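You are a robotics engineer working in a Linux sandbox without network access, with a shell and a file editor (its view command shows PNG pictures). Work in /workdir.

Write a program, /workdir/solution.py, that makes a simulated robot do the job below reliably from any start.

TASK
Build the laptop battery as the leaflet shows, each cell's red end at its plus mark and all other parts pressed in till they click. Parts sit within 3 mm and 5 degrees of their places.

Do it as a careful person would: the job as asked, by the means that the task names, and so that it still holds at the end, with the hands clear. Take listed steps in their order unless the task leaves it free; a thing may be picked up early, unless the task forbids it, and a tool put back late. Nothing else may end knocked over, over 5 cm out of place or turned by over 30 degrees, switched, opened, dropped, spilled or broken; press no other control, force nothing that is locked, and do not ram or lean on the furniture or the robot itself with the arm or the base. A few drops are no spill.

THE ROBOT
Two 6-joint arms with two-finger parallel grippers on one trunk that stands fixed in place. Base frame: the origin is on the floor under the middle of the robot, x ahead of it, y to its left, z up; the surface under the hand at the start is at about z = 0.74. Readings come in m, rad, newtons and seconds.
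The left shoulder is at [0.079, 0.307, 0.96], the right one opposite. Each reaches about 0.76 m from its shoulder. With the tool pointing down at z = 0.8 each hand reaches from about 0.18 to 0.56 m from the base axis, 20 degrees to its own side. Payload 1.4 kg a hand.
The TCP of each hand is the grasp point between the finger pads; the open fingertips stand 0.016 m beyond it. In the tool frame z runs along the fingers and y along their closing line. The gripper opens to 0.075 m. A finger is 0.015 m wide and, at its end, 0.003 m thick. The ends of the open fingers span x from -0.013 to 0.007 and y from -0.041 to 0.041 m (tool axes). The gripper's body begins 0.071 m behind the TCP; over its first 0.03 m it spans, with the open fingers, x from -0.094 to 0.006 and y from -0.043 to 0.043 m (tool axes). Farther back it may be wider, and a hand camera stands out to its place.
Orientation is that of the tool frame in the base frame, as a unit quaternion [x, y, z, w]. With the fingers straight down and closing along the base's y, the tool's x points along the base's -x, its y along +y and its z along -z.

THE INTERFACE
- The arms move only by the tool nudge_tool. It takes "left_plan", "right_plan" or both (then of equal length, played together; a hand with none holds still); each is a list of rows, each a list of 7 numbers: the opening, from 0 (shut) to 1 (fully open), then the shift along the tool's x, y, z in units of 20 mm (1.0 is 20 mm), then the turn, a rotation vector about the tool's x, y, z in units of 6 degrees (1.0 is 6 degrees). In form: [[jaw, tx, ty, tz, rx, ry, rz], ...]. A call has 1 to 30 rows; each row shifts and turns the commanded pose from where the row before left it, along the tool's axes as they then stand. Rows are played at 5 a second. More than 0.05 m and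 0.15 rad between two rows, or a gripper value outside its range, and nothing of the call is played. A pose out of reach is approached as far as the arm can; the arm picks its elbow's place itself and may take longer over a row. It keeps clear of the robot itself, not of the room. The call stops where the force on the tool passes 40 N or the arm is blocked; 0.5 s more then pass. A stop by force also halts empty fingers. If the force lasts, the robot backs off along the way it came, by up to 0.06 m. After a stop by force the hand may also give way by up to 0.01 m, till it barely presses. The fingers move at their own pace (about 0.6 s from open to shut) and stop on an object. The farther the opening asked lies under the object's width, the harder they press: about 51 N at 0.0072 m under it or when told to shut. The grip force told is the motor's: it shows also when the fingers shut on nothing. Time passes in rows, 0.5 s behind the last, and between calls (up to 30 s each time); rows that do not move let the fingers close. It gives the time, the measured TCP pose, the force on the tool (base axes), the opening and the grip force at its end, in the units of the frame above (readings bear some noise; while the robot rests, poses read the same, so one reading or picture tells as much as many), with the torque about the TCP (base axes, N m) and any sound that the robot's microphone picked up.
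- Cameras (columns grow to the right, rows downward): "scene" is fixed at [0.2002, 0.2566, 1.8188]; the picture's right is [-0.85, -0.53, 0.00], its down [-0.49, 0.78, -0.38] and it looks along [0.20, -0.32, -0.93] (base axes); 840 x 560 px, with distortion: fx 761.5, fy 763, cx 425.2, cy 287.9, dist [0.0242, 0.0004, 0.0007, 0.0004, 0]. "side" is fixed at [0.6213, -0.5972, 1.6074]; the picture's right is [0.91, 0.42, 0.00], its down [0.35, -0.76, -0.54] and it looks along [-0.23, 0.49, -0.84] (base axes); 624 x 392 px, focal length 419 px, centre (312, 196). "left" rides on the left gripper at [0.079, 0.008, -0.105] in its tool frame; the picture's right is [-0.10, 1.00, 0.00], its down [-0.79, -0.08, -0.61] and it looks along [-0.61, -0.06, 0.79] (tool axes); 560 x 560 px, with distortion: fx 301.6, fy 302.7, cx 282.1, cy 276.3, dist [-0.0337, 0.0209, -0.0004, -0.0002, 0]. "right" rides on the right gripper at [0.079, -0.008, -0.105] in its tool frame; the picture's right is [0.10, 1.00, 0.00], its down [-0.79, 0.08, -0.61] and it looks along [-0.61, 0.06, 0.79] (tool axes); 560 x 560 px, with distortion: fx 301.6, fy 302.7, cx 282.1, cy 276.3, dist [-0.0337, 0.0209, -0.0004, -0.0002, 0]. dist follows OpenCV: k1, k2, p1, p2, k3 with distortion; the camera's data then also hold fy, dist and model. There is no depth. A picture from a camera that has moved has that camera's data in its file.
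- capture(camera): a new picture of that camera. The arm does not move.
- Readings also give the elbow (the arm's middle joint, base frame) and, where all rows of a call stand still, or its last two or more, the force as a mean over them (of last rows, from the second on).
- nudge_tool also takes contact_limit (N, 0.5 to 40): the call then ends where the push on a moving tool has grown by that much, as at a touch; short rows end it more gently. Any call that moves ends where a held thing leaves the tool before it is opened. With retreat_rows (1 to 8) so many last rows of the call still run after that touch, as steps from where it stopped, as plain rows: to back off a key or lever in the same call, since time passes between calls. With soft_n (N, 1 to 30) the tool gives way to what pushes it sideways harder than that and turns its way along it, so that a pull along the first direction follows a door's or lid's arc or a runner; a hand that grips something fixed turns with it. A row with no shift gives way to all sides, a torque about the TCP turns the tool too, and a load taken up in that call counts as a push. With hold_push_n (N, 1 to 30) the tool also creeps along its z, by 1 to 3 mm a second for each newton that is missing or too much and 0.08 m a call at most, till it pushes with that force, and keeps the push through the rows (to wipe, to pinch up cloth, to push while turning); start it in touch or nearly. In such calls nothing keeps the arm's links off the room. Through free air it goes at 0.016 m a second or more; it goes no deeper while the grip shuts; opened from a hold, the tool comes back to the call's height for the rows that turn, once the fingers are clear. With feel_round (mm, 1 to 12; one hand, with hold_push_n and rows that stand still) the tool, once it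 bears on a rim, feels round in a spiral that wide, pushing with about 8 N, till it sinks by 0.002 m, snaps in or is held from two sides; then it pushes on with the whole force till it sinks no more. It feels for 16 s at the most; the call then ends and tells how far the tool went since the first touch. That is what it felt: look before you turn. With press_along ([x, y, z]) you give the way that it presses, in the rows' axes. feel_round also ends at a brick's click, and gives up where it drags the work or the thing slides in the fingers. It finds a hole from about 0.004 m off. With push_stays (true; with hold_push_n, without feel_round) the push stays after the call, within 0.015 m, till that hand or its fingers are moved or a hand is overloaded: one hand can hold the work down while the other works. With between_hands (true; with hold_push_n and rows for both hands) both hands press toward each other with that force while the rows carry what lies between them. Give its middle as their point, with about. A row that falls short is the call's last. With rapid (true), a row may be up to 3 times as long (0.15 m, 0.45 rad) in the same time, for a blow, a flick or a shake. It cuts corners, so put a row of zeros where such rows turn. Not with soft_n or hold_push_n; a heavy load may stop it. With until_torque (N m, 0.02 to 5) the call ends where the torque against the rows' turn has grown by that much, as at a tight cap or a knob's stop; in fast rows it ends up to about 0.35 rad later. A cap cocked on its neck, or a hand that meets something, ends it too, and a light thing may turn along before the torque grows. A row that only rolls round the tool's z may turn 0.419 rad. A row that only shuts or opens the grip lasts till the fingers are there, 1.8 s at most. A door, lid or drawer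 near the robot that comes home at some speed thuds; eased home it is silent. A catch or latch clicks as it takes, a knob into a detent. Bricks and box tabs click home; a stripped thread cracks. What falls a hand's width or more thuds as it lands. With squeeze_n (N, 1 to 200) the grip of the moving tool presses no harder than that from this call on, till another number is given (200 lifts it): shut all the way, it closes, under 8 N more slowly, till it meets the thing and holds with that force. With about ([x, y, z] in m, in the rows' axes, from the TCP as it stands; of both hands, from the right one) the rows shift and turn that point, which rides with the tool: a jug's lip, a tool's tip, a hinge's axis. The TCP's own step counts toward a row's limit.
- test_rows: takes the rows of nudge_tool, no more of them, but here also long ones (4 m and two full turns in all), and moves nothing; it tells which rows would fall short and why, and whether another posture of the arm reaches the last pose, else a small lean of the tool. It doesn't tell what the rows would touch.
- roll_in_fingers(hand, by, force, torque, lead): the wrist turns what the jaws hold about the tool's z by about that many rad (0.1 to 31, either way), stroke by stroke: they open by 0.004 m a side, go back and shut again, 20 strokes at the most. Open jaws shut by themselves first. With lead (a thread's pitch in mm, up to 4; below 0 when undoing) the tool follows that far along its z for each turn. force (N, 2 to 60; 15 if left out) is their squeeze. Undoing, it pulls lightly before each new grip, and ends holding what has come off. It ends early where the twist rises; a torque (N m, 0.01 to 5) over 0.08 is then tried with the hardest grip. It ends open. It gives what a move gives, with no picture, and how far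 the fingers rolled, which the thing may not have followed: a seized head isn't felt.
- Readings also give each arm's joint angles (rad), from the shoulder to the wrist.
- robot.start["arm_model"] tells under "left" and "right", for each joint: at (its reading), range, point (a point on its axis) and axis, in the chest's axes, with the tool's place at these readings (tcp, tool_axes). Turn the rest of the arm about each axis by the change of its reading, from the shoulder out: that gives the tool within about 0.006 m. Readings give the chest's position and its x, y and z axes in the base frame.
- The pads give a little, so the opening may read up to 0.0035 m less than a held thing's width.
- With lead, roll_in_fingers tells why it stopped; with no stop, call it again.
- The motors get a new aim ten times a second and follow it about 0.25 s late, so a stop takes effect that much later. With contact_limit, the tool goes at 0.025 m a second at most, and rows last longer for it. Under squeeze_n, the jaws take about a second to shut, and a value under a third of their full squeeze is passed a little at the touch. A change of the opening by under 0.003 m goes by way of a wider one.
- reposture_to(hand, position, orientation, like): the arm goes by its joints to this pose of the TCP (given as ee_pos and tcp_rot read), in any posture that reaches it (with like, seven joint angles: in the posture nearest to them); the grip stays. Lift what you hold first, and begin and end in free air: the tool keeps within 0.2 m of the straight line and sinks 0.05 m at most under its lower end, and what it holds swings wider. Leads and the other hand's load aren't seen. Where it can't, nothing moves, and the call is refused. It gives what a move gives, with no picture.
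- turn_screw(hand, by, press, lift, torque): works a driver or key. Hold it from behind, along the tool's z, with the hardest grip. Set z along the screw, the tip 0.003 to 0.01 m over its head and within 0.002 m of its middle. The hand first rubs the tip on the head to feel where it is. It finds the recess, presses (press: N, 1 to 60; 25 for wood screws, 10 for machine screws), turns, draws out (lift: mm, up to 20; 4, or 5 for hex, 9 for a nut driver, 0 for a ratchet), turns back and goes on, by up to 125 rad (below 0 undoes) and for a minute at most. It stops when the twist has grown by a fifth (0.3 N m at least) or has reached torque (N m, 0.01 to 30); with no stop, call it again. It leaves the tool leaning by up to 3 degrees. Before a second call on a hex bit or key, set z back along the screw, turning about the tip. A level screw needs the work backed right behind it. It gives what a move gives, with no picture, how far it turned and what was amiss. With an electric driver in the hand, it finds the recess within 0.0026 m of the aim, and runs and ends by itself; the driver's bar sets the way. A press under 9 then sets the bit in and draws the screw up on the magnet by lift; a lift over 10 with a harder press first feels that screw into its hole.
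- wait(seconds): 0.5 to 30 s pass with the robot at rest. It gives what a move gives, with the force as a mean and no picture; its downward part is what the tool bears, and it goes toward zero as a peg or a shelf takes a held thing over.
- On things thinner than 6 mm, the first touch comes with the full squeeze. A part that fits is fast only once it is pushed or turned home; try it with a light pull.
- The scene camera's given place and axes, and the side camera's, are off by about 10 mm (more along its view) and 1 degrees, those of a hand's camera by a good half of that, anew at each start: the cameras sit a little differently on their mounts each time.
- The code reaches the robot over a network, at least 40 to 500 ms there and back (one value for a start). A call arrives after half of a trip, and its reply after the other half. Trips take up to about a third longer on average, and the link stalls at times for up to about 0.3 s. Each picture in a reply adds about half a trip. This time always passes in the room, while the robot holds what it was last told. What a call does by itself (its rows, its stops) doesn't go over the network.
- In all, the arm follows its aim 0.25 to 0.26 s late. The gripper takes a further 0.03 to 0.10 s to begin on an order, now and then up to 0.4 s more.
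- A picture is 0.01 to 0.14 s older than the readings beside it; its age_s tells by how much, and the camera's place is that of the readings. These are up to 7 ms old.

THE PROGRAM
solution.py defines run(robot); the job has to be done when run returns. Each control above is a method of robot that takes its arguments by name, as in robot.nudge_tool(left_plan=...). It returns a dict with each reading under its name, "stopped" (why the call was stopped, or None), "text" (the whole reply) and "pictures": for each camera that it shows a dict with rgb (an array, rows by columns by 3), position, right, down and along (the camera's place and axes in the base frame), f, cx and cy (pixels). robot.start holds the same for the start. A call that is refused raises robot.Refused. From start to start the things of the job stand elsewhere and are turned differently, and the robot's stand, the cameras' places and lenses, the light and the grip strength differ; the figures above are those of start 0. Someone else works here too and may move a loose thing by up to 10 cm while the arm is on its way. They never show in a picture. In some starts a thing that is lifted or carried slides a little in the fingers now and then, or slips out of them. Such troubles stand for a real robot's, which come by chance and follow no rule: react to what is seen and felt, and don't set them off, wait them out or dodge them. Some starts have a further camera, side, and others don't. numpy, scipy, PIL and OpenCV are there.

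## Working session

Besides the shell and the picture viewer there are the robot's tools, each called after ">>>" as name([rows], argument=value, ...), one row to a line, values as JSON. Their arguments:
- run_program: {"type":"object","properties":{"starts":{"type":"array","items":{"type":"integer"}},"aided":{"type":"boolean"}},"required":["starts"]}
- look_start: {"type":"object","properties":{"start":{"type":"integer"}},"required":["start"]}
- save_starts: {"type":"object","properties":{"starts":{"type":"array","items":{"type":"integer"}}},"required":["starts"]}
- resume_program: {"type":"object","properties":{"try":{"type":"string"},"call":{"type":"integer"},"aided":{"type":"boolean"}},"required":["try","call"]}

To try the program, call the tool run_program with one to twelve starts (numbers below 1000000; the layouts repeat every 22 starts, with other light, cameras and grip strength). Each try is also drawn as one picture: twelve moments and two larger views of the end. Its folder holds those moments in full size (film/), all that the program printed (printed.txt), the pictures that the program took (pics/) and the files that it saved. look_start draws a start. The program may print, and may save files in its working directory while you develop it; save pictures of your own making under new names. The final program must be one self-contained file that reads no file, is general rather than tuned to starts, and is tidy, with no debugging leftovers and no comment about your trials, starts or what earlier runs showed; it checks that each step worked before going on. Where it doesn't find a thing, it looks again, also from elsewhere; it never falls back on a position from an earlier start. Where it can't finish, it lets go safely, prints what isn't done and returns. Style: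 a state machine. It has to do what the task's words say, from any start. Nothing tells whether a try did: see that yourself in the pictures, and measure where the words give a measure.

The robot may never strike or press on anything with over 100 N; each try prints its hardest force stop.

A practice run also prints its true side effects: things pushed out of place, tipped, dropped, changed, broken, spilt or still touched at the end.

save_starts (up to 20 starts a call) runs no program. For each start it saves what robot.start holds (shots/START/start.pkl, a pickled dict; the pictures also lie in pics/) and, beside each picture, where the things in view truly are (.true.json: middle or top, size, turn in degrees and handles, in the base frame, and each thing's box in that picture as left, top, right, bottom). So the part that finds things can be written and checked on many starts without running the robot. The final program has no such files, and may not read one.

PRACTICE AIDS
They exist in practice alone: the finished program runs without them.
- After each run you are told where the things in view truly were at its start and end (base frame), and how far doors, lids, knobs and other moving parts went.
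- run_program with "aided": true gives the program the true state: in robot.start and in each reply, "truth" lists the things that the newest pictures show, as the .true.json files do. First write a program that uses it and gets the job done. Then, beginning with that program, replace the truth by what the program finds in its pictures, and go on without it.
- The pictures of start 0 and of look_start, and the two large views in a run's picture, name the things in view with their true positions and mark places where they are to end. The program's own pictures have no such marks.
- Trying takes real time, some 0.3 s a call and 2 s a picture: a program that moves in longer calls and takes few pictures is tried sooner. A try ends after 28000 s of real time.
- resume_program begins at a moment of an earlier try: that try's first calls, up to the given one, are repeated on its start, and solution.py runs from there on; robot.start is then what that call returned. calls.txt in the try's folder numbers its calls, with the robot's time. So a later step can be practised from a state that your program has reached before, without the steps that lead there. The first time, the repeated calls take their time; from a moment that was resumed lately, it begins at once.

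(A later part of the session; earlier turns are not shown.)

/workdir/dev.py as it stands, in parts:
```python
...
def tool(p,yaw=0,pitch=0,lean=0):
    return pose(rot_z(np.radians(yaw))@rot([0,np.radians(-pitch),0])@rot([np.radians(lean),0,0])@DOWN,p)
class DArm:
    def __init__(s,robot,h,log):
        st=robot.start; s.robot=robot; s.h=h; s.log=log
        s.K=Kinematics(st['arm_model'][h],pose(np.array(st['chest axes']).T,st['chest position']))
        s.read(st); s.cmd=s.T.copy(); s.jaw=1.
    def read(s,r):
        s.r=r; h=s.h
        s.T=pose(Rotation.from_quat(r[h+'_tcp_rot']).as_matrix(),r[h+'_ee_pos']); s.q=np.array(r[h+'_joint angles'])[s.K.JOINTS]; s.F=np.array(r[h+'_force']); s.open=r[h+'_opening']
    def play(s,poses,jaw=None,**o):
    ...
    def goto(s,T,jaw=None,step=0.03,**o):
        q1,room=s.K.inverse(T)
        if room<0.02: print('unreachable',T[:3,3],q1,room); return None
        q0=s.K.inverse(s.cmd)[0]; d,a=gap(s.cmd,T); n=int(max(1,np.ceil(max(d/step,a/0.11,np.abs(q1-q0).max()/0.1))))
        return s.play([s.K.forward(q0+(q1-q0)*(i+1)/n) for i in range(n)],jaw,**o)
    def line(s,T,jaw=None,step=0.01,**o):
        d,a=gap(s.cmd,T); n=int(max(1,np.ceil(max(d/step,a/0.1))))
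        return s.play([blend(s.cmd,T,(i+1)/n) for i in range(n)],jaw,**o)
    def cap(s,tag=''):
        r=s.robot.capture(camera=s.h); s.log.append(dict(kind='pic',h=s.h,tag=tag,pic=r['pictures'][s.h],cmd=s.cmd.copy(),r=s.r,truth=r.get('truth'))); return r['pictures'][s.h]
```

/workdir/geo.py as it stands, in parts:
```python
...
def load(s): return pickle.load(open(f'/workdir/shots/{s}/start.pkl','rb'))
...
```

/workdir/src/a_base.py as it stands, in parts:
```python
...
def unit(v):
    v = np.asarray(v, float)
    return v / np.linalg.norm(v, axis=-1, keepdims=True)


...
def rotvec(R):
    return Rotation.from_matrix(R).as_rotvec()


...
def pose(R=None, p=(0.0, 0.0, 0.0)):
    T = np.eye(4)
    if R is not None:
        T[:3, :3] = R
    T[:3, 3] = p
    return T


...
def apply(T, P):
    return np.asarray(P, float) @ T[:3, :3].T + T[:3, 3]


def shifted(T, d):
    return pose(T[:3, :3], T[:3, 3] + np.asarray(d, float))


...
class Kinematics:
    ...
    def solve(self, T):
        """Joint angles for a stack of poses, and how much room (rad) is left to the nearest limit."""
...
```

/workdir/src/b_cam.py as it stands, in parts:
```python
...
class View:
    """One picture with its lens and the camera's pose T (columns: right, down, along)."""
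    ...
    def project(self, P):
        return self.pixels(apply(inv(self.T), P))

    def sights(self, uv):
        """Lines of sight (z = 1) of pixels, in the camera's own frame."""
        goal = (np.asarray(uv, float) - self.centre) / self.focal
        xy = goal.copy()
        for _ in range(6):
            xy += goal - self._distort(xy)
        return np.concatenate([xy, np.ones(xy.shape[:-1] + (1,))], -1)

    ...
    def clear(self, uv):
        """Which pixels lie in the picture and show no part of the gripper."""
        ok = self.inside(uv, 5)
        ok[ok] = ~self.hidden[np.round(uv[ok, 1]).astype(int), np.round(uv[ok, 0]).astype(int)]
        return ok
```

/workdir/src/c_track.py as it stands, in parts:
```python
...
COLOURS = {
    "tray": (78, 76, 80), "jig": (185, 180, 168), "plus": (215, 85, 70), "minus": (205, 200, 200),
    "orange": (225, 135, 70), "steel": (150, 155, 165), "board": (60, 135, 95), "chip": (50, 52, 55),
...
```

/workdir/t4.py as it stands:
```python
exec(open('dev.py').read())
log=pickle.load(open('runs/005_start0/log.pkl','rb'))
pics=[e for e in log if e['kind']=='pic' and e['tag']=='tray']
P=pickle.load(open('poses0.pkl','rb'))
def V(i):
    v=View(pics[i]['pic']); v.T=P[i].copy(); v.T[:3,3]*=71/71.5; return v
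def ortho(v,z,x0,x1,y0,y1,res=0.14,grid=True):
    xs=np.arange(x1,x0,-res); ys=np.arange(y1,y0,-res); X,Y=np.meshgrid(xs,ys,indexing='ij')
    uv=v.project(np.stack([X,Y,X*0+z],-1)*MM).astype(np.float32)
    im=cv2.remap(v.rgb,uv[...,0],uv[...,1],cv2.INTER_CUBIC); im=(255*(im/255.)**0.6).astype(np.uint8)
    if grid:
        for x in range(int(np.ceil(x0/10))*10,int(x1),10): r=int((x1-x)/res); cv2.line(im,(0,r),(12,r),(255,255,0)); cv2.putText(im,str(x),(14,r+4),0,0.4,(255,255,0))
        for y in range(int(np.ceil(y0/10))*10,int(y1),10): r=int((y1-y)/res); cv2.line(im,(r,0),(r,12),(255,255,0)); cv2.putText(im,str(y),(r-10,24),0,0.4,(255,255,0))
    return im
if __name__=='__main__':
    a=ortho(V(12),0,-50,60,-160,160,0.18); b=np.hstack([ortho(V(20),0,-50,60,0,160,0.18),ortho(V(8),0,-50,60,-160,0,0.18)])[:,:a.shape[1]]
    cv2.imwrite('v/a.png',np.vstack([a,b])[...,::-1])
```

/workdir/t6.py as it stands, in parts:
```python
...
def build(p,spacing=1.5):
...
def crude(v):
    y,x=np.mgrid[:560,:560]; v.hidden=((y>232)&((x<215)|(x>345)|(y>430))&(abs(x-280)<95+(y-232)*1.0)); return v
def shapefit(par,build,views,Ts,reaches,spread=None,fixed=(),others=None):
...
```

View /workdir/v/a.png

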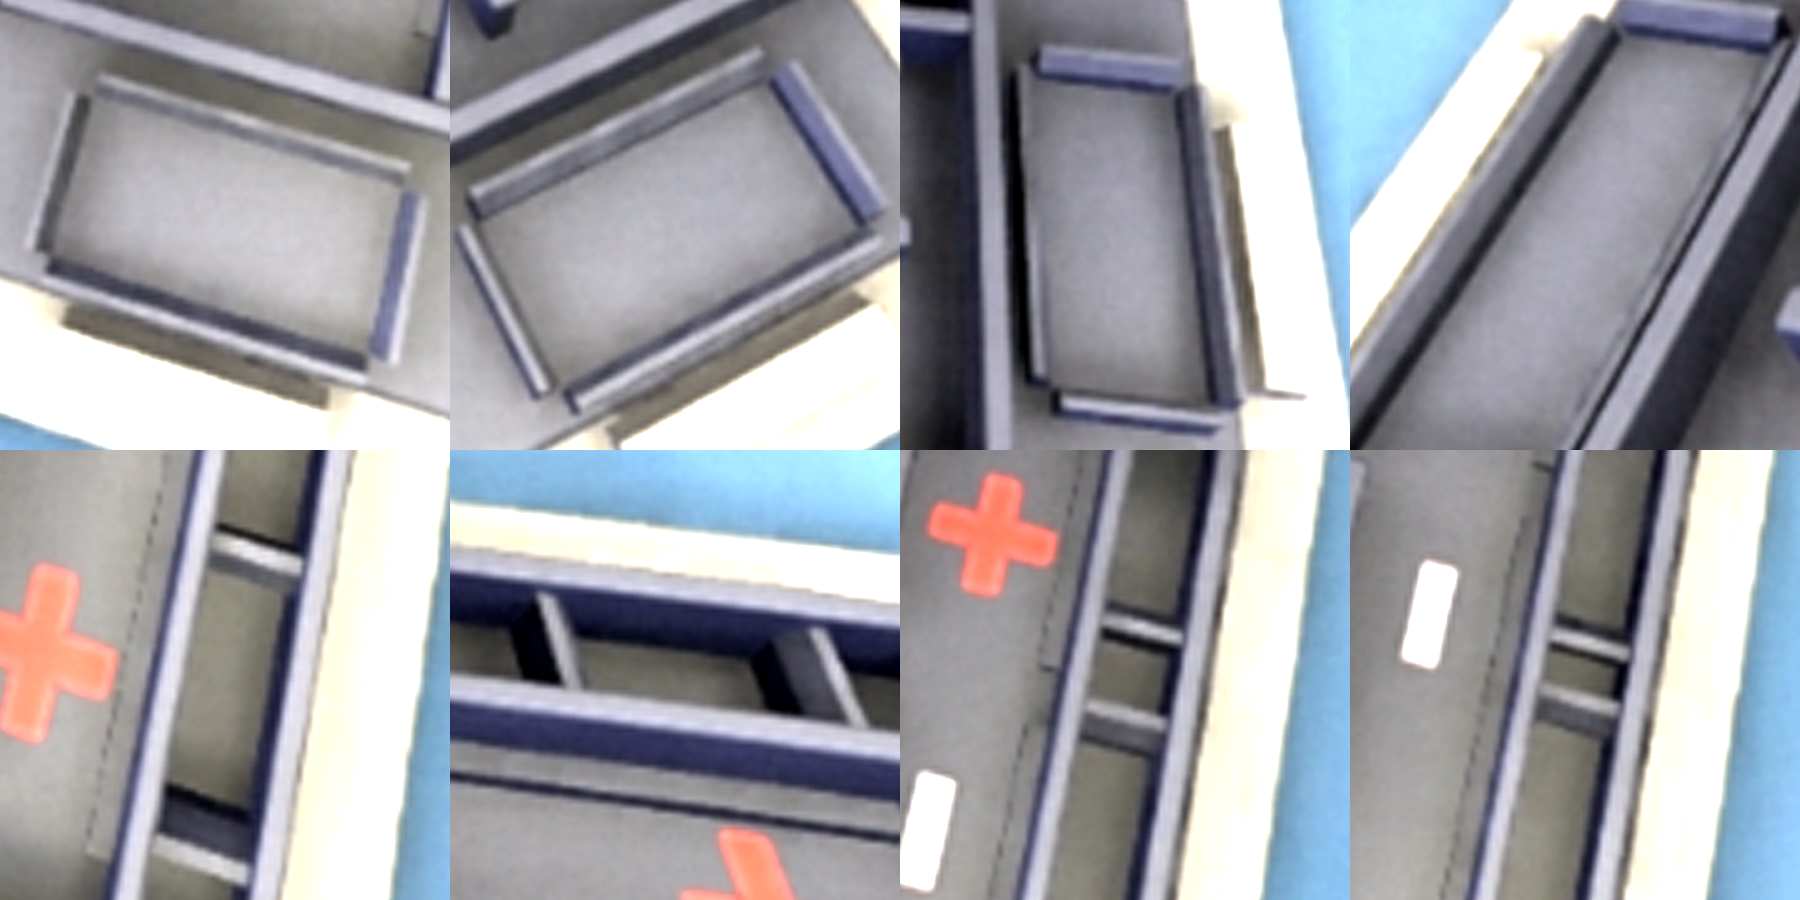

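```bash
cd /workdir; sed -i 's/"tray": (78, 76, 80), "jig"/"tray": (70, 68, 70), "rim": (92, 90, 100), "jig"/' src/c_track.py
cat > t8.py <<'E'
from t6 import *
import t6
par=pickle.load(open('traypar.pkl','rb')); par.update(fx1=32.7,bi=30.5,jz=-3.7,jb=-6.7,fz=-2)
def build2(p):
    B=[]
    for s in t6.build(p):
        if s[0]=='tray' and s[6] in (p['ch'],p['ph']): continue
        B.append((('rim',)+s[1:]) if s[0]=='tray' and s[6]>3 else s)
    return B
ids=[0,1,2,6,7,8,9,12,13,14,15,17,18,19,20,21,23]; views=[crude(V(i)) for i in ids]; Ts=[np.eye(4) for v in views]
p=shapefit(par,build2,views,Ts,[3,3,2,2,2],spread=[.001]*3+[.01]*3,fixed=('ch','ph','c0','c1','c1b','c2','c2b','c3','c3b','c4','ct','px0','px1','py0','py1','pt','fz','mo','mr'))
def bright(pts):
    tot=0
    for v,T in zip(views,Ts):
        uv=v.project(apply(T,pts*MM)).astype(np.float32); ok=v.clear(uv.reshape(-1,2)).all()
        if ok: tot=tot+cv2.remap(v.tone.sum(2),uv[...,0],uv[...,1],cv2.INTER_CUBIC)
    return tot
for y0 in (106,21,15.5,-27.5,-36,-65.5,-78.7,-100):
    Y,Z=np.meshgrid(np.arange(y0-2.5,y0+2.5,0.1),np.arange(4,9,0.1)); b=sum(bright(np.stack([Y*0+x,Y,Z],-1)) for x in (26,27,28,29)); i=np.unravel_index(b.argmax(),b.shape); print(round(Y[i],1),round(Z[i],1))
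for y0 in (116,134,-116,-134):
    Y,Z=np.meshgrid(np.arange(y0-2,y0+2,0.1),np.arange(2,6,0.1)); b=sum(bright(np.stack([Y*0+x,Y,Z],-1)) for x in (-5,0,5,10,15)); i=np.unravel_index(b.argmax(),b.shape); print('tab y',round(Y[i],1),round(Z[i],1))
for x0 in (-12,22):
    Y,Z=np.meshgrid(np.arange(x0-2,x0+2,0.1),np.arange(2,6,0.1)); b=sum(bright(np.stack([Y,Y*0+x,Z],-1)) for x in (-120,-123,-126,-129)); i=np.unravel_index(b.argmax(),b.shape); print('tab x',round(Y[i],1),round(Z[i],1))
E
python3 t8.py
cat > solution.py <<'E'
exec(open('/workdir/dev.py').read())
def run(robot):
    log=[dict(kind='start',r=robot.start)]
    A=DArm(robot,'right',log); L=DArm(robot,'left',log)
    # fingers against the plain table
    for X,T in ((A,tool([0.36,-0.13,0.80],0,-35)),(L,tool([0.36,0.40,0.83],0,-35))):
        X.goto(shifted(T,[0,0,0.08])); X.goto(T)
        for j in (1,0.6,0.3,0.1,0,1):
            X.play([X.cmd]*3,j); X.cap('finger')
    A.goto(tool([0.36,-0.13,0.84]))
    for name,x,y,yaws in (('plate',.373,-.202,(-40,10,60,120)),('gauge',.392,-.277,(-80,-4,86)),('board',.506,-.289,(-27,30,100)),('tab',.287,-.219,(-50,30,100)),('latch',.372,-.123,(-40,0,90)),('conn',.528,-.008,(0,50,100)),('lid',.594,-.05,(0,40,90)),('lid',.594,-.13,(-60,0,60,110))):
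        for yaw in yaws:
            az=np.arctan2(y+0.3,x-0.06); ax=np.array([np.sin(az),-np.cos(az),0])
            for tilt in (0,10,20,30,40):
                T=pose(rot(ax*np.radians(tilt))@tool([0,0,0],yaw)[:3,:3],[x,y,0.795 if name!='lid' else 0.81]); T[:3,3]+=0.035*np.array([np.cos(np.radians(yaw)),np.sin(np.radians(yaw)),0])
                if A.K.solve(T)[1]>0.1:
                    A.goto(T); A.cap(name); break
    A.goto(tool([0.40,-0.25,0.90]))
    L.goto(tool([0.40,0.25,0.88]))
    for name,x,y,yaws in (('sensor',.507,.188,(-100,-55,0,35)),('cell',.476,.125,(-100,-50,0,50)),('cell',.304,.064,(-100,-30,30))):
        for yaw in yaws:
            az=np.arctan2(y-0.3,x-0.06); ax=np.array([np.sin(az),-np.cos(az),0])
            for tilt in (0,10,20,30,40):
                T=pose(rot(ax*np.radians(tilt))@tool([0,0,0],yaw)[:3,:3],[x,y,0.80]); T[:3,3]+=0.035*np.array([np.cos(np.radians(yaw)),np.sin(np.radians(yaw)),0])
                if L.K.solve(T)[1]>0.1:
                    L.goto(T); L.cap(name); break
    # command noise
    L.goto(tool([0.36,0.2,0.85]))
    for i in range(8):
        r=L.play([L.cmd]*5); print(r['left_ee_pos'],r['left_force'],r['left_moment'])
    for i in range(16):
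        r=L.play([shifted(L.cmd,[0,0.002,0])]+[shifted(L.cmd,[0,0.002,0])]*4); print(((np.array(r['left_ee_pos'])-L.cmd[:3,3])*1000).round(1),r['left_force'],r['left_moment'])
    pickle.dump(log,open('log.pkl','wb'))
E
```

```text
0 40048 0.678 
1 39875 0.69 
2 41739 0.669 
3 42423 0.666 
4 42280 0.667 [0.85 0.75 0.66 0.8  0.7  0.74 0.87 0.78 0.66 0.74 0.75 0.89 0.81 0.72 0.75 0.67 0.9 ]
{'fx0': -22.72, 'fx1': 32.84, 'fy': 134.98, 'jx0': -33.59, 'jx1': 43.52, 'jy': 145.91, 'jz': -3.65, 'jb': -3.99, 'wi': 20.49, 'wo': 22.59, 'bi': 30.5, 'h': 8.16, 'ei': 109.84, 'eo': 112.12, 'dw': 1.36, 'dl': 32.31, 'dh': 8.04, 'rx': 18.2, 'rh': 1.53, 'rl': 32.63, 'ch': 6.57, 'c0': 105.31, 'c1': 21.92, 'c1b': 14.95, 'c2': -26.8, 'c2b': -36.79, 'c3': -64.78, 'c3b': -79.5, 'c4': -99.26, 'ct': 1.66, 'px0': -9.7, 'px1': 20.01, 'py0': 117.66, 'py1': 131.55, 'pt': 2.53, 'ph': 3.38, 'sx0': -29.33, 'sx1': -25.18, 'sy': 60.78, 'sh': 0.64, 'tx0': -7.53, 'tx1': 17.42, 'ty0': 137.25, 'ty1': 141.67, 'pl': 6.24, 'pw': 1.79, 'ml': 5.04, 'mw': 1.78, 'mo': 20.61, 'mr': 10.99, 'fz': -2}
106.4 6.3
21.0 6.7
15.7 6.6
-27.6 6.6
-35.9 6.6
-67.3 6.6
-78.7 6.5
-100.1 6.6
tab y 117.9 3.6
tab y 135.9 3.5
tab y -115.9 4.2
tab y -133.7 5.2
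tab x -12.0 4.2
tab x 21.8 4.0
```

>>> run_program(starts=[0], aided=true)

```text
start 0: the program ran to its end; ended at 187 s after 126 calls; force stops 0; side effects: none; picture: runs/006_start0/film.png
truly, at the start (base frame, m): green cell middle [0.304, 0.064, 0.749], turned 171.0 degrees; green cell middle [0.314, -0.044, 0.749], turned -85.0 degrees; green cell middle [0.434, 0.125, 0.753], turned -90.0 degrees; green cell middle [0.476, 0.125, 0.753], turned -90.0 degrees; green cell middle [0.518, 0.125, 0.753], turned -90.0 degrees; green cell middle [0.683, 0.191, 0.749], turned 89.0 degrees; orange contact plate middle [0.373, -0.202, 0.749], turned 42.0 degrees; orange contact plate middle [0.392, -0.037, 0.749], turned 162.0 degrees; orange contact plate middle [0.542, -0.192, 0.749], turned 68.0 degrees; orange contact plate middle [0.317, -0.175, 0.749], turned 106.0 degrees; green protection board middle [0.506, -0.289, 0.748], turned 63.0 degrees; white connector block middle [0.528, -0.008, 0.749], turned -97.0 degrees; blue charge gauge middle [0.392, -0.277, 0.748], turned -4.0 degrees; yellow heat sensor middle [0.507, 0.188, 0.748], turned -55.0 degrees; black battery lid middle [0.594, -0.05, 0.749], turned -87.0 degrees; red locking tab middle [0.287, -0.219, 0.748], turned 129.0 degrees
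truly, at the end (base frame, m): green cell middle [0.352, 0.013, 0.749], turned 142.0 degrees; green cell middle [0.314, -0.044, 0.749], turned -85.0 degrees; green cell middle [0.434, 0.125, 0.753], turned -90.0 degrees; green cell middle [0.476, 0.125, 0.753], turned -90.0 degrees; green cell middle [0.518, 0.125, 0.753], turned -90.0 degrees; green cell middle [0.683, 0.191, 0.749], turned 89.0 degrees; orange contact plate middle [0.373, -0.202, 0.749], turned 42.0 degrees; orange contact plate middle [0.392, -0.037, 0.749], turned 162.0 degrees; orange contact plate middle [0.542, -0.192, 0.749], turned 68.0 degrees; orange contact plate middle [0.317, -0.175, 0.749], turned 106.0 degrees; green protection board middle [0.506, -0.289, 0.748], turned 63.0 degrees; white connector block middle [0.528, -0.008, 0.749], turned -97.0 degrees; blue charge gauge middle [0.392, -0.277, 0.748], turned -4.0 degrees; yellow heat sensor middle [0.507, 0.188, 0.748], turned -55.0 degrees; black battery lid middle [0.594, -0.05, 0.749], turned -87.0 degrees; red locking tab middle [0.287, -0.219, 0.748], turned 129.0 degrees
unreachable [ 0.36 -0.13  0.88] [0.3758 1.0883 0.8404 1.7903 1.3589 0.3122] -0.25445498721936
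unreachable [ 0.36 -0.13  0.8 ] [0.3758 1.2    0.9452 1.5737 1.3589 0.3122] -0.037847875769969175
unreachable [0.36 0.4  0.91] [-0.2285  0.9475  0.9901  1.8026  1.7008 -0.188 ] -0.26668773663413714
unreachable [0.36 0.4  0.83] [-0.2285  1.0482  1.1256  1.5664  1.7008 -0.188 ] -0.03048469367900908
[0.3596, 0.1998, 0.8458] [2.0, -0.9, -0.7] [0.01, 0.01, 0.02]
[0.3596, 0.1998, 0.8458] [0.9, -0.4, -0.1] [0.01, -0.02, 0.05]
[0.3595, 0.1999, 0.8459] [0.3, 0.0, -0.2] [0.02, -0.04, -0.01]
[0.3595, 0.2, 0.8459] [0.9, -0.4, -0.5] [-0.01, -0.01, 0.0]
[0.3594, 0.2, 0.8459] [0.9, -1.2, -0.9] [0.01, -0.04, 0.0]
[0.3594, 0.2001, 0.8459] [1.3, -1.3, -0.6] [-0.01, -0.03, 0.01]
[0.3594, 0.2001, 0.8459] [1.3, -0.7, -0.8] [-0.03, -0.02, 0.02]
[0.3596, 0.2003, 0.8458] [1.0, -0.7, 0.0] [0.05, -0.03, -0.03]
[-0.3 -0.7 -4. ] [1.0, -0.7, -0.8] [0.0, 0.02, 0.04]
[ 0.3 -0.  -3.4] [1.6, -1.0, -0.6] [0.03, -0.02, -0.01]
[ 0.4  0.2 -3.6] [1.0, -0.5, 0.2] [-0.03, -0.03, 0.02]
[ 0.7 -0.4 -3.6] [1.8, 0.0, -1.5] [-0.03, -0.02, 0.06]
[ 1.1 -0.6 -3.7] [0.8, -0.9, -0.7] [0.0, 0.01, -0.01]
[ 1.2 -0.9 -3.5] [1.1, -0.8, 0.7] [0.03, 0.0, 0.01]
[ 1.2 -1.  -2.7] [1.7, -0.6, -0.5] [0.02, 0.0, 0.01]
[ 1.  -0.6 -3.1] [0.8, -0.9, 0.1] [0.0, -0.02, 0.03]
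[ 1.3 -0.8 -2.7] [1.9, -0.7, 0.0] [0.01, 0.02, 0.03]
[ 0.1 -0.3 -2.8] [1.5, -0.6, -0.4] [0.02, -0.03, -0.02]
[ 0.9  1.1 -2.8] [1.5, -0.8, 0.0] [-0.01, -0.03, 0.02]
[ 1.2  1.  -3. ] [1.8, 0.0, 0.3] [0.03, -0.03, 0.01]
[ 1.2  0.1 -3. ] [2.2, -0.2, -0.6] [0.0, -0.05, 0.02]
[ 0.2  0.8 -2.6] [1.4, -0.8, 0.3] [0.0, -0.03, 0.0]
[ 0.3  0.3 -2.8] [2.1, -0.9, 0.0] [0.01, 0.0, 0.01]
[-0.6  0.8 -3.1] [1.2, -1.2, 0.0] [0.0, 0.06, 0.02]
```

```bash
cd /workdir; cat > t9.py <<'E'
exec(open('dev.py').read())
log=pickle.load(open('runs/006_start0/log.pkl','rb'))
pics=[e for e in log if e['kind']=='pic']
ims=[]
for i,e in enumerate(pics):
    if e['tag']=='finger': continue
    im=e['pic']['rgb'][::-1,::-1]
    im=im[270:480,175:385].copy() if e['tag']!='lid' else cv2.resize(im,(210,210),interpolation=cv2.INTER_AREA)
    cv2.putText(im,str(i),(5,20),0,0.6,(255,255,0),2); ims.append(im)
while len(ims)%8: ims.append(ims[0]*0)
cv2.imwrite('v/a.png',np.vstack([np.hstack(ims[i:i+8]) for i in range(0,len(ims),8)])[...,::-1])
last=None
for i,e in enumerate(pics):
    c=[t['centre'] for t in e['truth'] if t['name']=='green cell'] if isinstance(e['truth'],list) else e['truth']
    if c!=last: print(i,e['tag'],e['h'],e['cmd'][:3,3],e['pic']['position'],str(c)[:150])
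    last=c
E
python3 t9.py | tail -12; python3 -c "
from PIL import Image
im=Image.open('/workdir/runs/006_start0/film.png'); print(im.size)"; ls runs/006_start0/film
```

```text
0 finger right [ 0.3008 -0.2551  0.9593] [ 0.2202 -0.2641  1.0642] [[0.304, 0.064, 0.749], [0.314, -0.044, 0.749], [0.434, 0.125, 0.753], [0.476, 0.125, 0.753], [0.518, 0.125, 0.753], [0.683, 0.191, 0.749]]
46 cell left [0.2979 0.0295 0.8   ] [0.3195 0.1088 0.9017] [[0.306, 0.059, 0.749], [0.314, -0.044, 0.749], [0.434, 0.125, 0.753], [0.476, 0.125, 0.753], [0.518, 0.125, 0.753], [0.683, 0.191, 0.749]]
47 cell left [0.3343 0.0465 0.8   ] [0.266  0.0939 0.907 ] [[0.352, 0.013, 0.749], [0.314, -0.044, 0.749], [0.434, 0.125, 0.753], [0.476, 0.125, 0.753], [0.518, 0.125, 0.753], [0.683, 0.191, 0.749]]
(1280, 1000)
00_0s.png
01_12s.png
02_30s.png
03_43s.png
04_59s.png
05_77s.png
06_89s.png
07_111s.png
08_129s.png
09_144s.png
10_172s.png
11_187s.png
```

View /workdir/v/a.png

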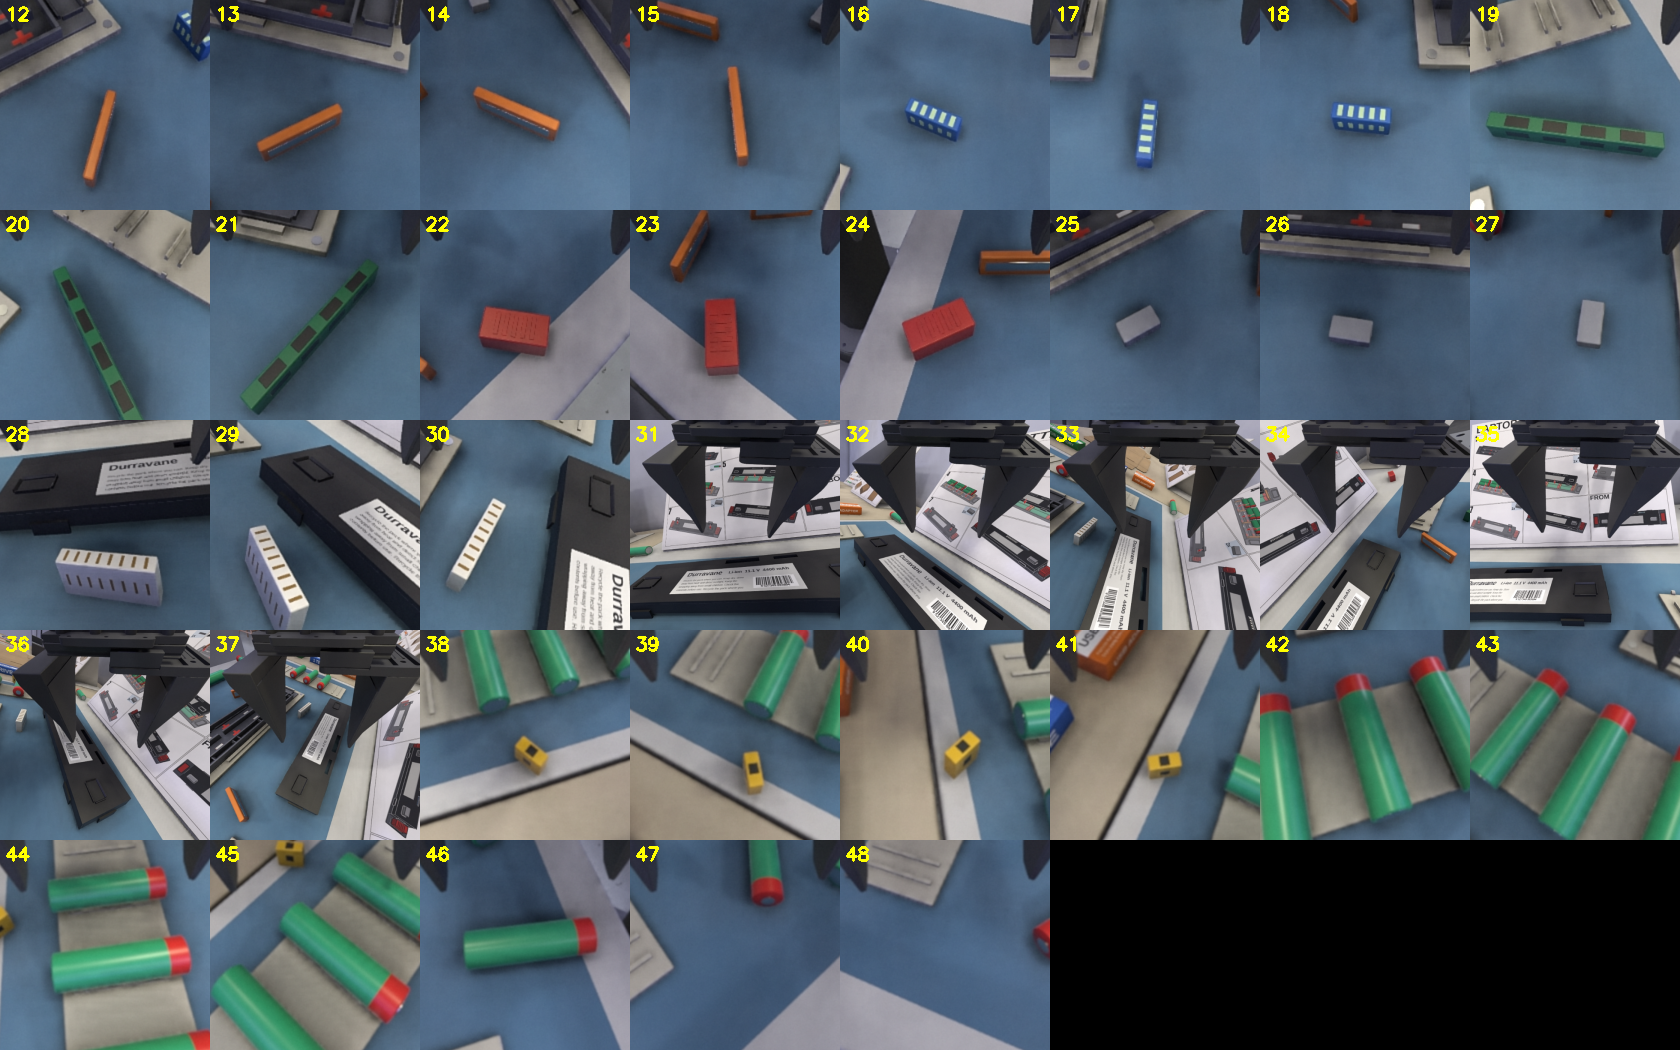

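```bash
cd /workdir; cat > t10.py <<'E'
exec(open('dev.py').read())
log=pickle.load(open('runs/006_start0/log.pkl','rb'))
pics=[e for e in log if e['kind']=='pic']
def show(e):
    im=(255*(e['pic']['rgb']/255.)**0.55).astype(np.uint8)[200:].copy()
    im=cv2.resize(im,None,fx=1.6,fy=1.6,interpolation=cv2.INTER_CUBIC)
    for x in range(0,560,50): cv2.putText(im,str(x),(int(x*1.6)-8,20),0,0.4,(255,255,0)); cv2.line(im,(int(x*1.6),0),(int(x*1.6),8),(255,255,0))
    for y in range(250,560,50): cv2.putText(im,str(y),(10,int((y-200)*1.6)+4),0,0.4,(255,255,0)); cv2.line(im,(0,int((y-200)*1.6)),(8,int((y-200)*1.6)),(255,255,0))
    return im
print([e['r'][e['h']+'_opening'] for e in pics[:12]])
cv2.imwrite('v/a.png',np.vstack([np.hstack([show(pics[i]) for i in r]) for r in ((6,8),(9,10))])[...,::-1])
E
python3 t10.py
```

```text
[0.0749, 0.045, 0.0229, 0.0081, 0.0, 0.0749, 0.0749, 0.045, 0.0229, 0.0081, 0.0, 0.0749]
```

View /workdir/v/a.png

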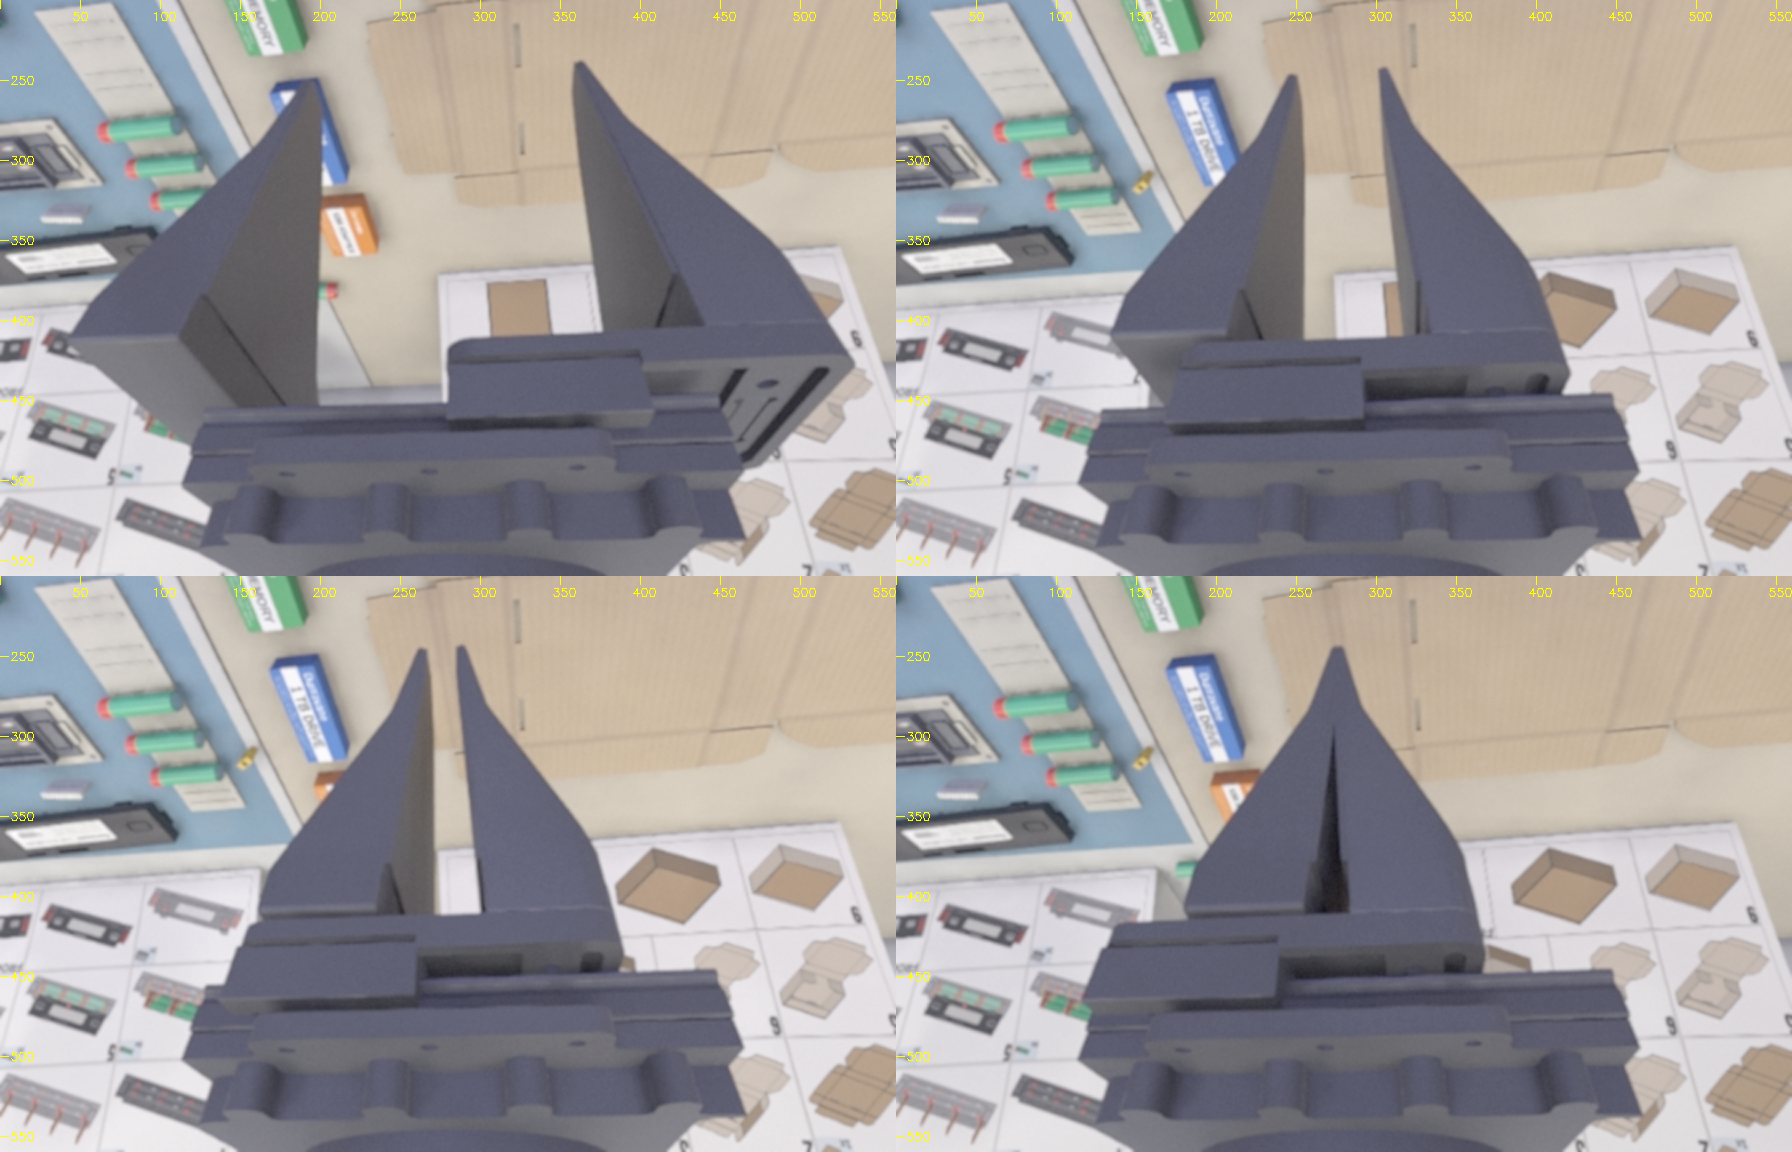

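```bash
cd /workdir; cat > t11.py <<'E'
exec(open('dev.py').read())
log=pickle.load(open('runs/006_start0/log.pkl','rb'))
pics=[e for e in log if e['kind']=='pic']
def mount(e):
    r=e['r'];h=e['h']; return inv(pose(Rotation.from_quat(r[h+'_tcp_rot']).as_matrix(),r[h+'_ee_pos']))@View(e['pic']).told
for h in ('left','right'):
    Ms=np.array([mount(e) for e in pics if e['h']==h]); M=Ms.mean(0); print(h,M[:3,3]*1000,Rotation.from_matrix(Ms[:,:3,:3]).mean().as_rotvec(),Ms[:,:3,3].std(0)*1000)
for s in (1,2):
    st=pickle.load(open(f'shots/{s}/start.pkl','rb')); M=mount(dict(r=st,h='left',pic=st['pictures']['left'])); print(M[:3,3]*1000,rotvec(M[:3,:3]),st['pictures']['left']['f'])
v=View(pics[6]['pic']); v.T=mount(pics[6])
px=lambda x,y:np.array([(x%896+.5)/1.6-.5,(y%576+.5)/1.6-.5+200])
def tri(obs):
    def res(p): return np.concatenate([v.project(np.array([p[0],p[3]+s*(o/2+p[1]),p[2]])*MM)-px(*u) for s,o,u in obs])
    r=least_squares(res,[0,0,0,0.]); return r.x.round(1),np.abs(r.fun).max().round(1)
print('tip',tri([(1,74.9,(580,61)),(-1,22.9,(1293,74)),(1,22.9,(1384,67)),(-1,8.1,(422,648)),(1,8.1,(462,645)),(-1,74.9,(314,80))]))
print('kink1',tri([(1,74.9,(628,118)),(-1,22.9,(1258,137)),(1,22.9,(1413,125)),(-1,8.1,(392,711)),(1,8.1,(487,702))]))
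print('kink2',tri([(1,74.9,(780,245)),(-1,74.9,(97,298)),(-1,22.9,(1127,295)),(1,22.9,(1533,257)),(1,8.1,(596,850))]))
print('base',tri([(1,74.9,(820,322)),(-1,74.9,(70,337)),(-1,22.9,(1112,332)),(1,22.9,(1558,323)),(-1,8.1,(260,908)),(1,8.1,(613,908))]))
print('crease',tri([(1,74.9,(676,273)),(-1,74.9,(205,293)),(-1,22.9,(1242,289)),(1,22.9,(1417,282)),(-1,8.1,(387,864))]))
for nm,s,pts in (('farR',1,[(573,66),(572,100),(578,170),(588,260),(603,330)]),('farL',-1,[(320,85),(322,115),(321,200),(318,300),(317,400)])):
  for u in pts:
    d=v.T[:3,:3]@v.sights(px(*u)); print(nm,((v.T[:3,3]+d*((s*37.45+4.2)*MM-v.T[1,3])/d[1])*1000).round(1))
for nm,u in (('bodyL',(205,410)),('bodyR',(718,397)),('rack',(447,345))): print(nm,px(*u))
E
python3 t11.py
```

```text
left [  79.5858    7.7936 -105.3615] [-0.497  -0.5476  1.5998] [0.2582 0.4387 0.2008]
right [  79.6595   -7.7777 -105.5524] [-0.5338 -0.4834  1.4137] [0.3739 0.6138 0.2137]
[  78.8084    8.0448 -105.3013] [-0.4974 -0.5475  1.6003] 301.6
[  78.9665    7.8703 -105.249 ] [-0.4973 -0.5492  1.6018] 301.6
tip (array([ 5.6,  1.9, 15.8, -1.9]), np.float64(1.1))
kink1 (array([  7.5,   7.4, -14.9,  -2.2]), np.float64(0.9))
kink2 (array([  3.4,  26.8, -52.5,  -4.2]), np.float64(6.3))
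base (array([  3.9,  25.9, -63.5,  -2.9]), np.float64(7.5))
crease (array([  7. ,   3.9, -56.7,  -2.4]), np.float64(2.5))
farR [-11.6  41.7  39.7]
farR [-24.8  41.7  37.9]
farR [-44.   41.7  21.3]
farR [-64.5  41.7  -2.4]
farR [-68.9  41.7 -25.7]
farL [ 13.7 -33.2   0.4]
farL [  7.6 -33.2  -4.5]
farL [ -5.8 -33.2 -22.1]
farL [-18.8 -33.2 -41.8]
farL [-31.6 -33.2 -58.8]
bodyL [127.9375 456.0625]
bodyR [448.5625 447.9375]
rack [279.1875 415.4375]
```

```bash
cd /workdir; cat > t12.py <<'E'
exec(open('dev.py').read())
log=pickle.load(open('runs/006_start0/log.pkl','rb'))
pics=[e for e in log if e['kind']=='pic']
NOM={'left':pose(rot([-0.4973,-0.548,1.6005]),[0.079,0.008,-0.1053]),'right':pose(rot([-0.5338,-0.4834,1.4137]),[0.079,-0.008,-0.1053])}
data=[(e['h'],View(e['pic']),e['r'][e['h']+'_opening']) for e in pics[:12]]
for h in NOM:
    ims=[e for e in pics[12:] if e['h']==h]; p=dict(ims[0]['pic']); p['rgb']=np.mean([e['pic']['rgb'] for e in ims],0).astype(np.uint8); data+=[(h,View(p),0.0749)]*3
# outer: (x,t,z) x4 ; far: (x,z) x4 ; near inner (x,z)
zs=[15.8,-14.9,-45]; zf=[15.8,8,0,-15,-45]
x0=np.r_[5.6,7.5,6, 3,7.4,22, -0.5,-6,-10,-19,-38, 15.8,-14.9, np.zeros(12)]
def curves(x,h,o):
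    out=[];Z=[x[11],x[12],-45]
    for s in (-1,1):
        z=np.linspace(14.5,-44,45); P=np.c_[np.interp(-z,-np.array(Z),x[0:3]),s*(o*500+np.interp(-z,-np.array(Z),x[3:6])),z]; out.append((P,np.array([0,s,0.])))
        if o>0.02:
            z=np.linspace(14.5,-44,45); P=np.c_[np.interp(-z,-np.array(zf),x[6:11]),0*z+s*o*500,z]; out.append((P,np.array([0,-s,0.])))
        if o>0.005: out.append((np.array([[x[0],s*(o*500+t),x[11]] for t in (0.9,1.2,1.5,1.8,2.1)]),np.array([0,0,1.])))
    return out
def mnt(x,h):
    d=x[13:19] if h=='left' else x[19:25]; return pose(rot(d[3:]*0.01)@NOM[h][:3,:3],NOM[h][:3,3]+d[:3]*MM)
x=x0.copy(); x[14]=2.2
# coarse start for right
for it,rng in enumerate([14,10,6,4,3,2,2,2]):
    obs=[]
    for h,v,o in data:
        v.T=mnt(x,h); ob=[]
        for P,w in curves(x,h,o):
            uv=v.project(P*MM); t=unit(np.gradient(uv,axis=0)); n=np.c_[-t[:,1],t[:,0]]; n*=np.sign(((v.project((P+w*0.1)*MM)-uv)*n).sum(1))[:,None]
            s=np.arange(-rng-1,rng+1.01,0.25); q=(uv[:,None]+s[:,None]*n[:,None]).astype(np.float32); pr=cv2.remap(v.tone.mean(2),q[...,0],q[...,1],cv2.INTER_CUBIC)
            g=(pr[:,8:]-pr[:,:-8])*np.clip((9.5-pr[:,:-8])/1.5,0,1); j=g.argmax(1); ob.append((uv+n*s[4:-4][j][:,None],n,(g.max(1)>1)*1.))
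        obs.append(ob)
    def res(x):
        r=[]
        for (h,v,o),ob in zip(data,obs):
            v.T=mnt(x,h)
            for (P,_),(u,n,w) in zip(curves(x,h,o),ob): r.append(((v.project(P*MM)-u)*n).sum(1)*w)
        return np.concatenate(r+[x[13:]*np.tile([.1,.1,.1,1,1,1],2),[(x[11]-16)*10,(x[1]-7)*10],(x[:13]-x0[:13])*0.1])
    s=least_squares(res,x,loss='cauchy',f_scale=rng/6); x=s.x; print(np.median(abs(s.fun)))
print(x[:13].round(2),x[13:19].round(2),x[19:].round(2))
ims=[]
for k in (0,2,6,8):
    h,v,o=data[k]; v.T=mnt(x,h); im=cv2.resize((255*(v.rgb/255.)**0.55).astype(np.uint8),None,fx=3,fy=3,interpolation=cv2.INTER_CUBIC)
    for P,_ in curves(x,h,o):
        for u in v.project(P*MM): cv2.circle(im,(int((u[0]+.5)*3),int((u[1]+.5)*3)),1,(255,255,0))
    ims.append(im[660:1050,390:1290])
cv2.imwrite('v/a.png',np.vstack([np.hstack(ims[:2]),np.hstack(ims[2:])])[...,::-1])
E
python3 t12.py
```

```text
0.373621531263185
0.3382695910730511
0.257941712142557
0.23581318214628127
0.2249856163947731
0.184336944463818
0.23350387861586952
0.2278468273496576
[  7.14   7.     6.75   2.61   7.43  18.71  40.15  -4.59 -12.19 -23.19 -43.95   9.18 -18.  ] [ 0.23  1.99 -3.21  0.56  0.08 -0.98] [-0.23  1.52  4.69 -0.76 -0.12  0.24]
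```

View /workdir/v/a.png

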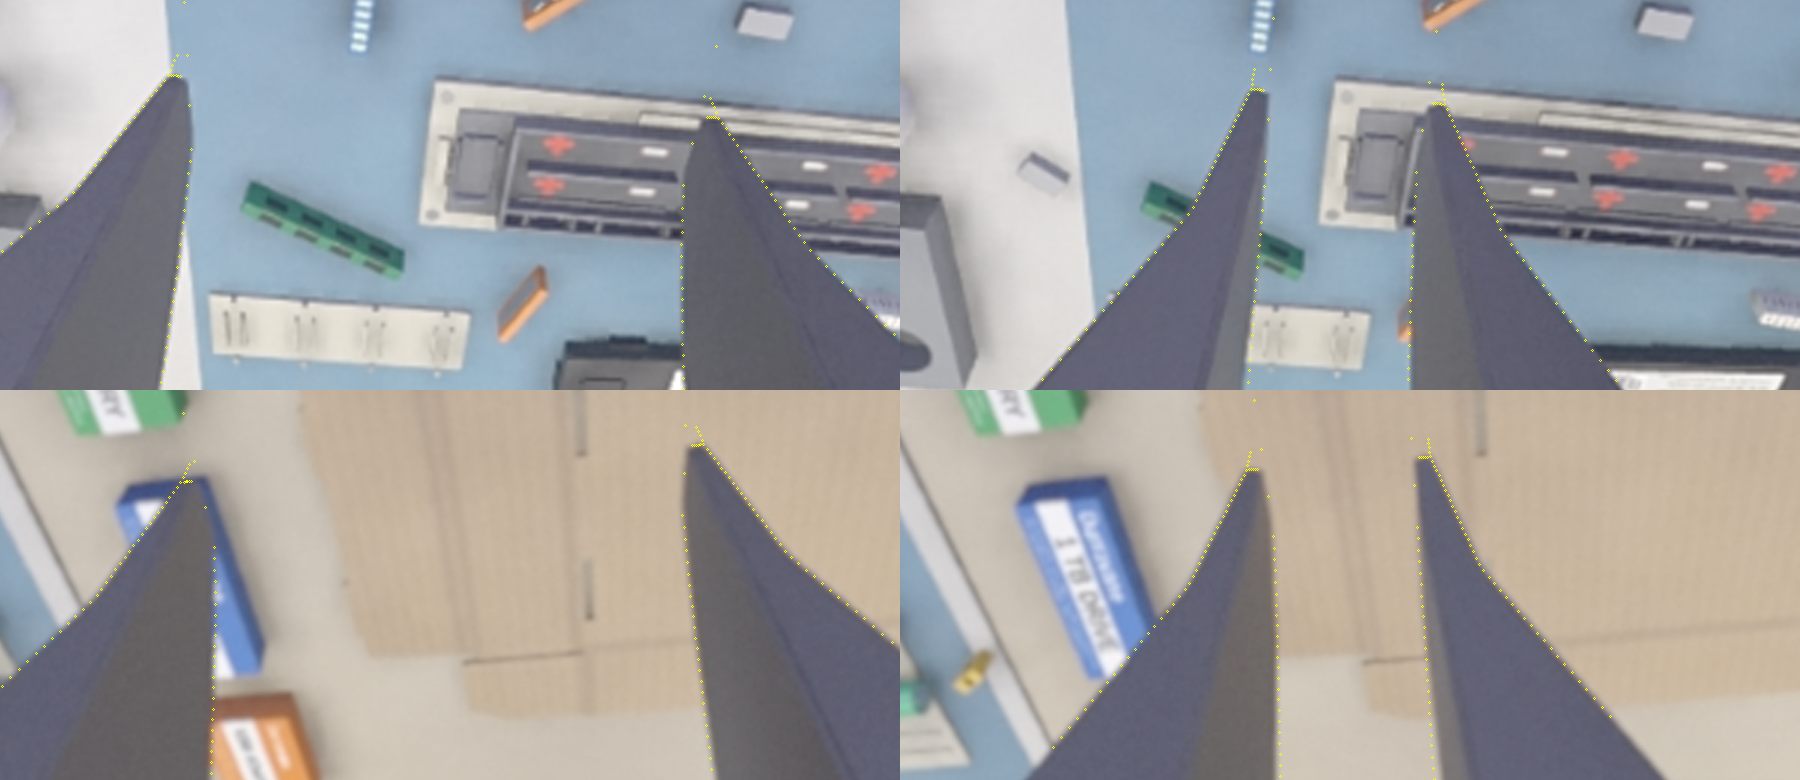

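```bash
cd /workdir; python3 - <<'E'
s=open('t12.py').read()
s=s.replace("Z=[x[11],x[12],-45]","Z=[16,x[12],-38]; x=x.copy(); x[11]=16; x[0:3]=7").replace("zf=[15.8,8,0,-15,-45]","zf=[16,12,6,-8,-38]").replace("np.linspace(14.5,-44,45)","np.linspace(15,-37,45)")
s=s.replace("3,7.4,22, -0.5,-6,-10,-19,-38, 15.8,-14.9","2.6,7.4,18.7, -1,-7,-12,-23,-44, 16,-11.2").replace("x[14]=2.2","x[13:16]=[0.2,2,3.6]; x[19:22]=[-0.2,1.5,11.5]").replace("[14,10,6,4,3,2,2,2]","[6,4,3,2,2,2]")
open('t12.py','w').write(s)
E
python3 t12.py
```

```text
0.29765743141742385
0.24275311555768722
0.22349273116529503
0.20377242925633732
0.2394351654194104
0.23575152816050818
[  5.6    7.     6.     2.63   7.44  18.59  -3.93  -7.09 -12.96 -22.9  -43.39  16.   -11.16] [ 0.85  1.98  4.11  0.55 -0.59 -0.97] [ 0.32  1.56 11.97 -0.75 -0.74  0.26]
```

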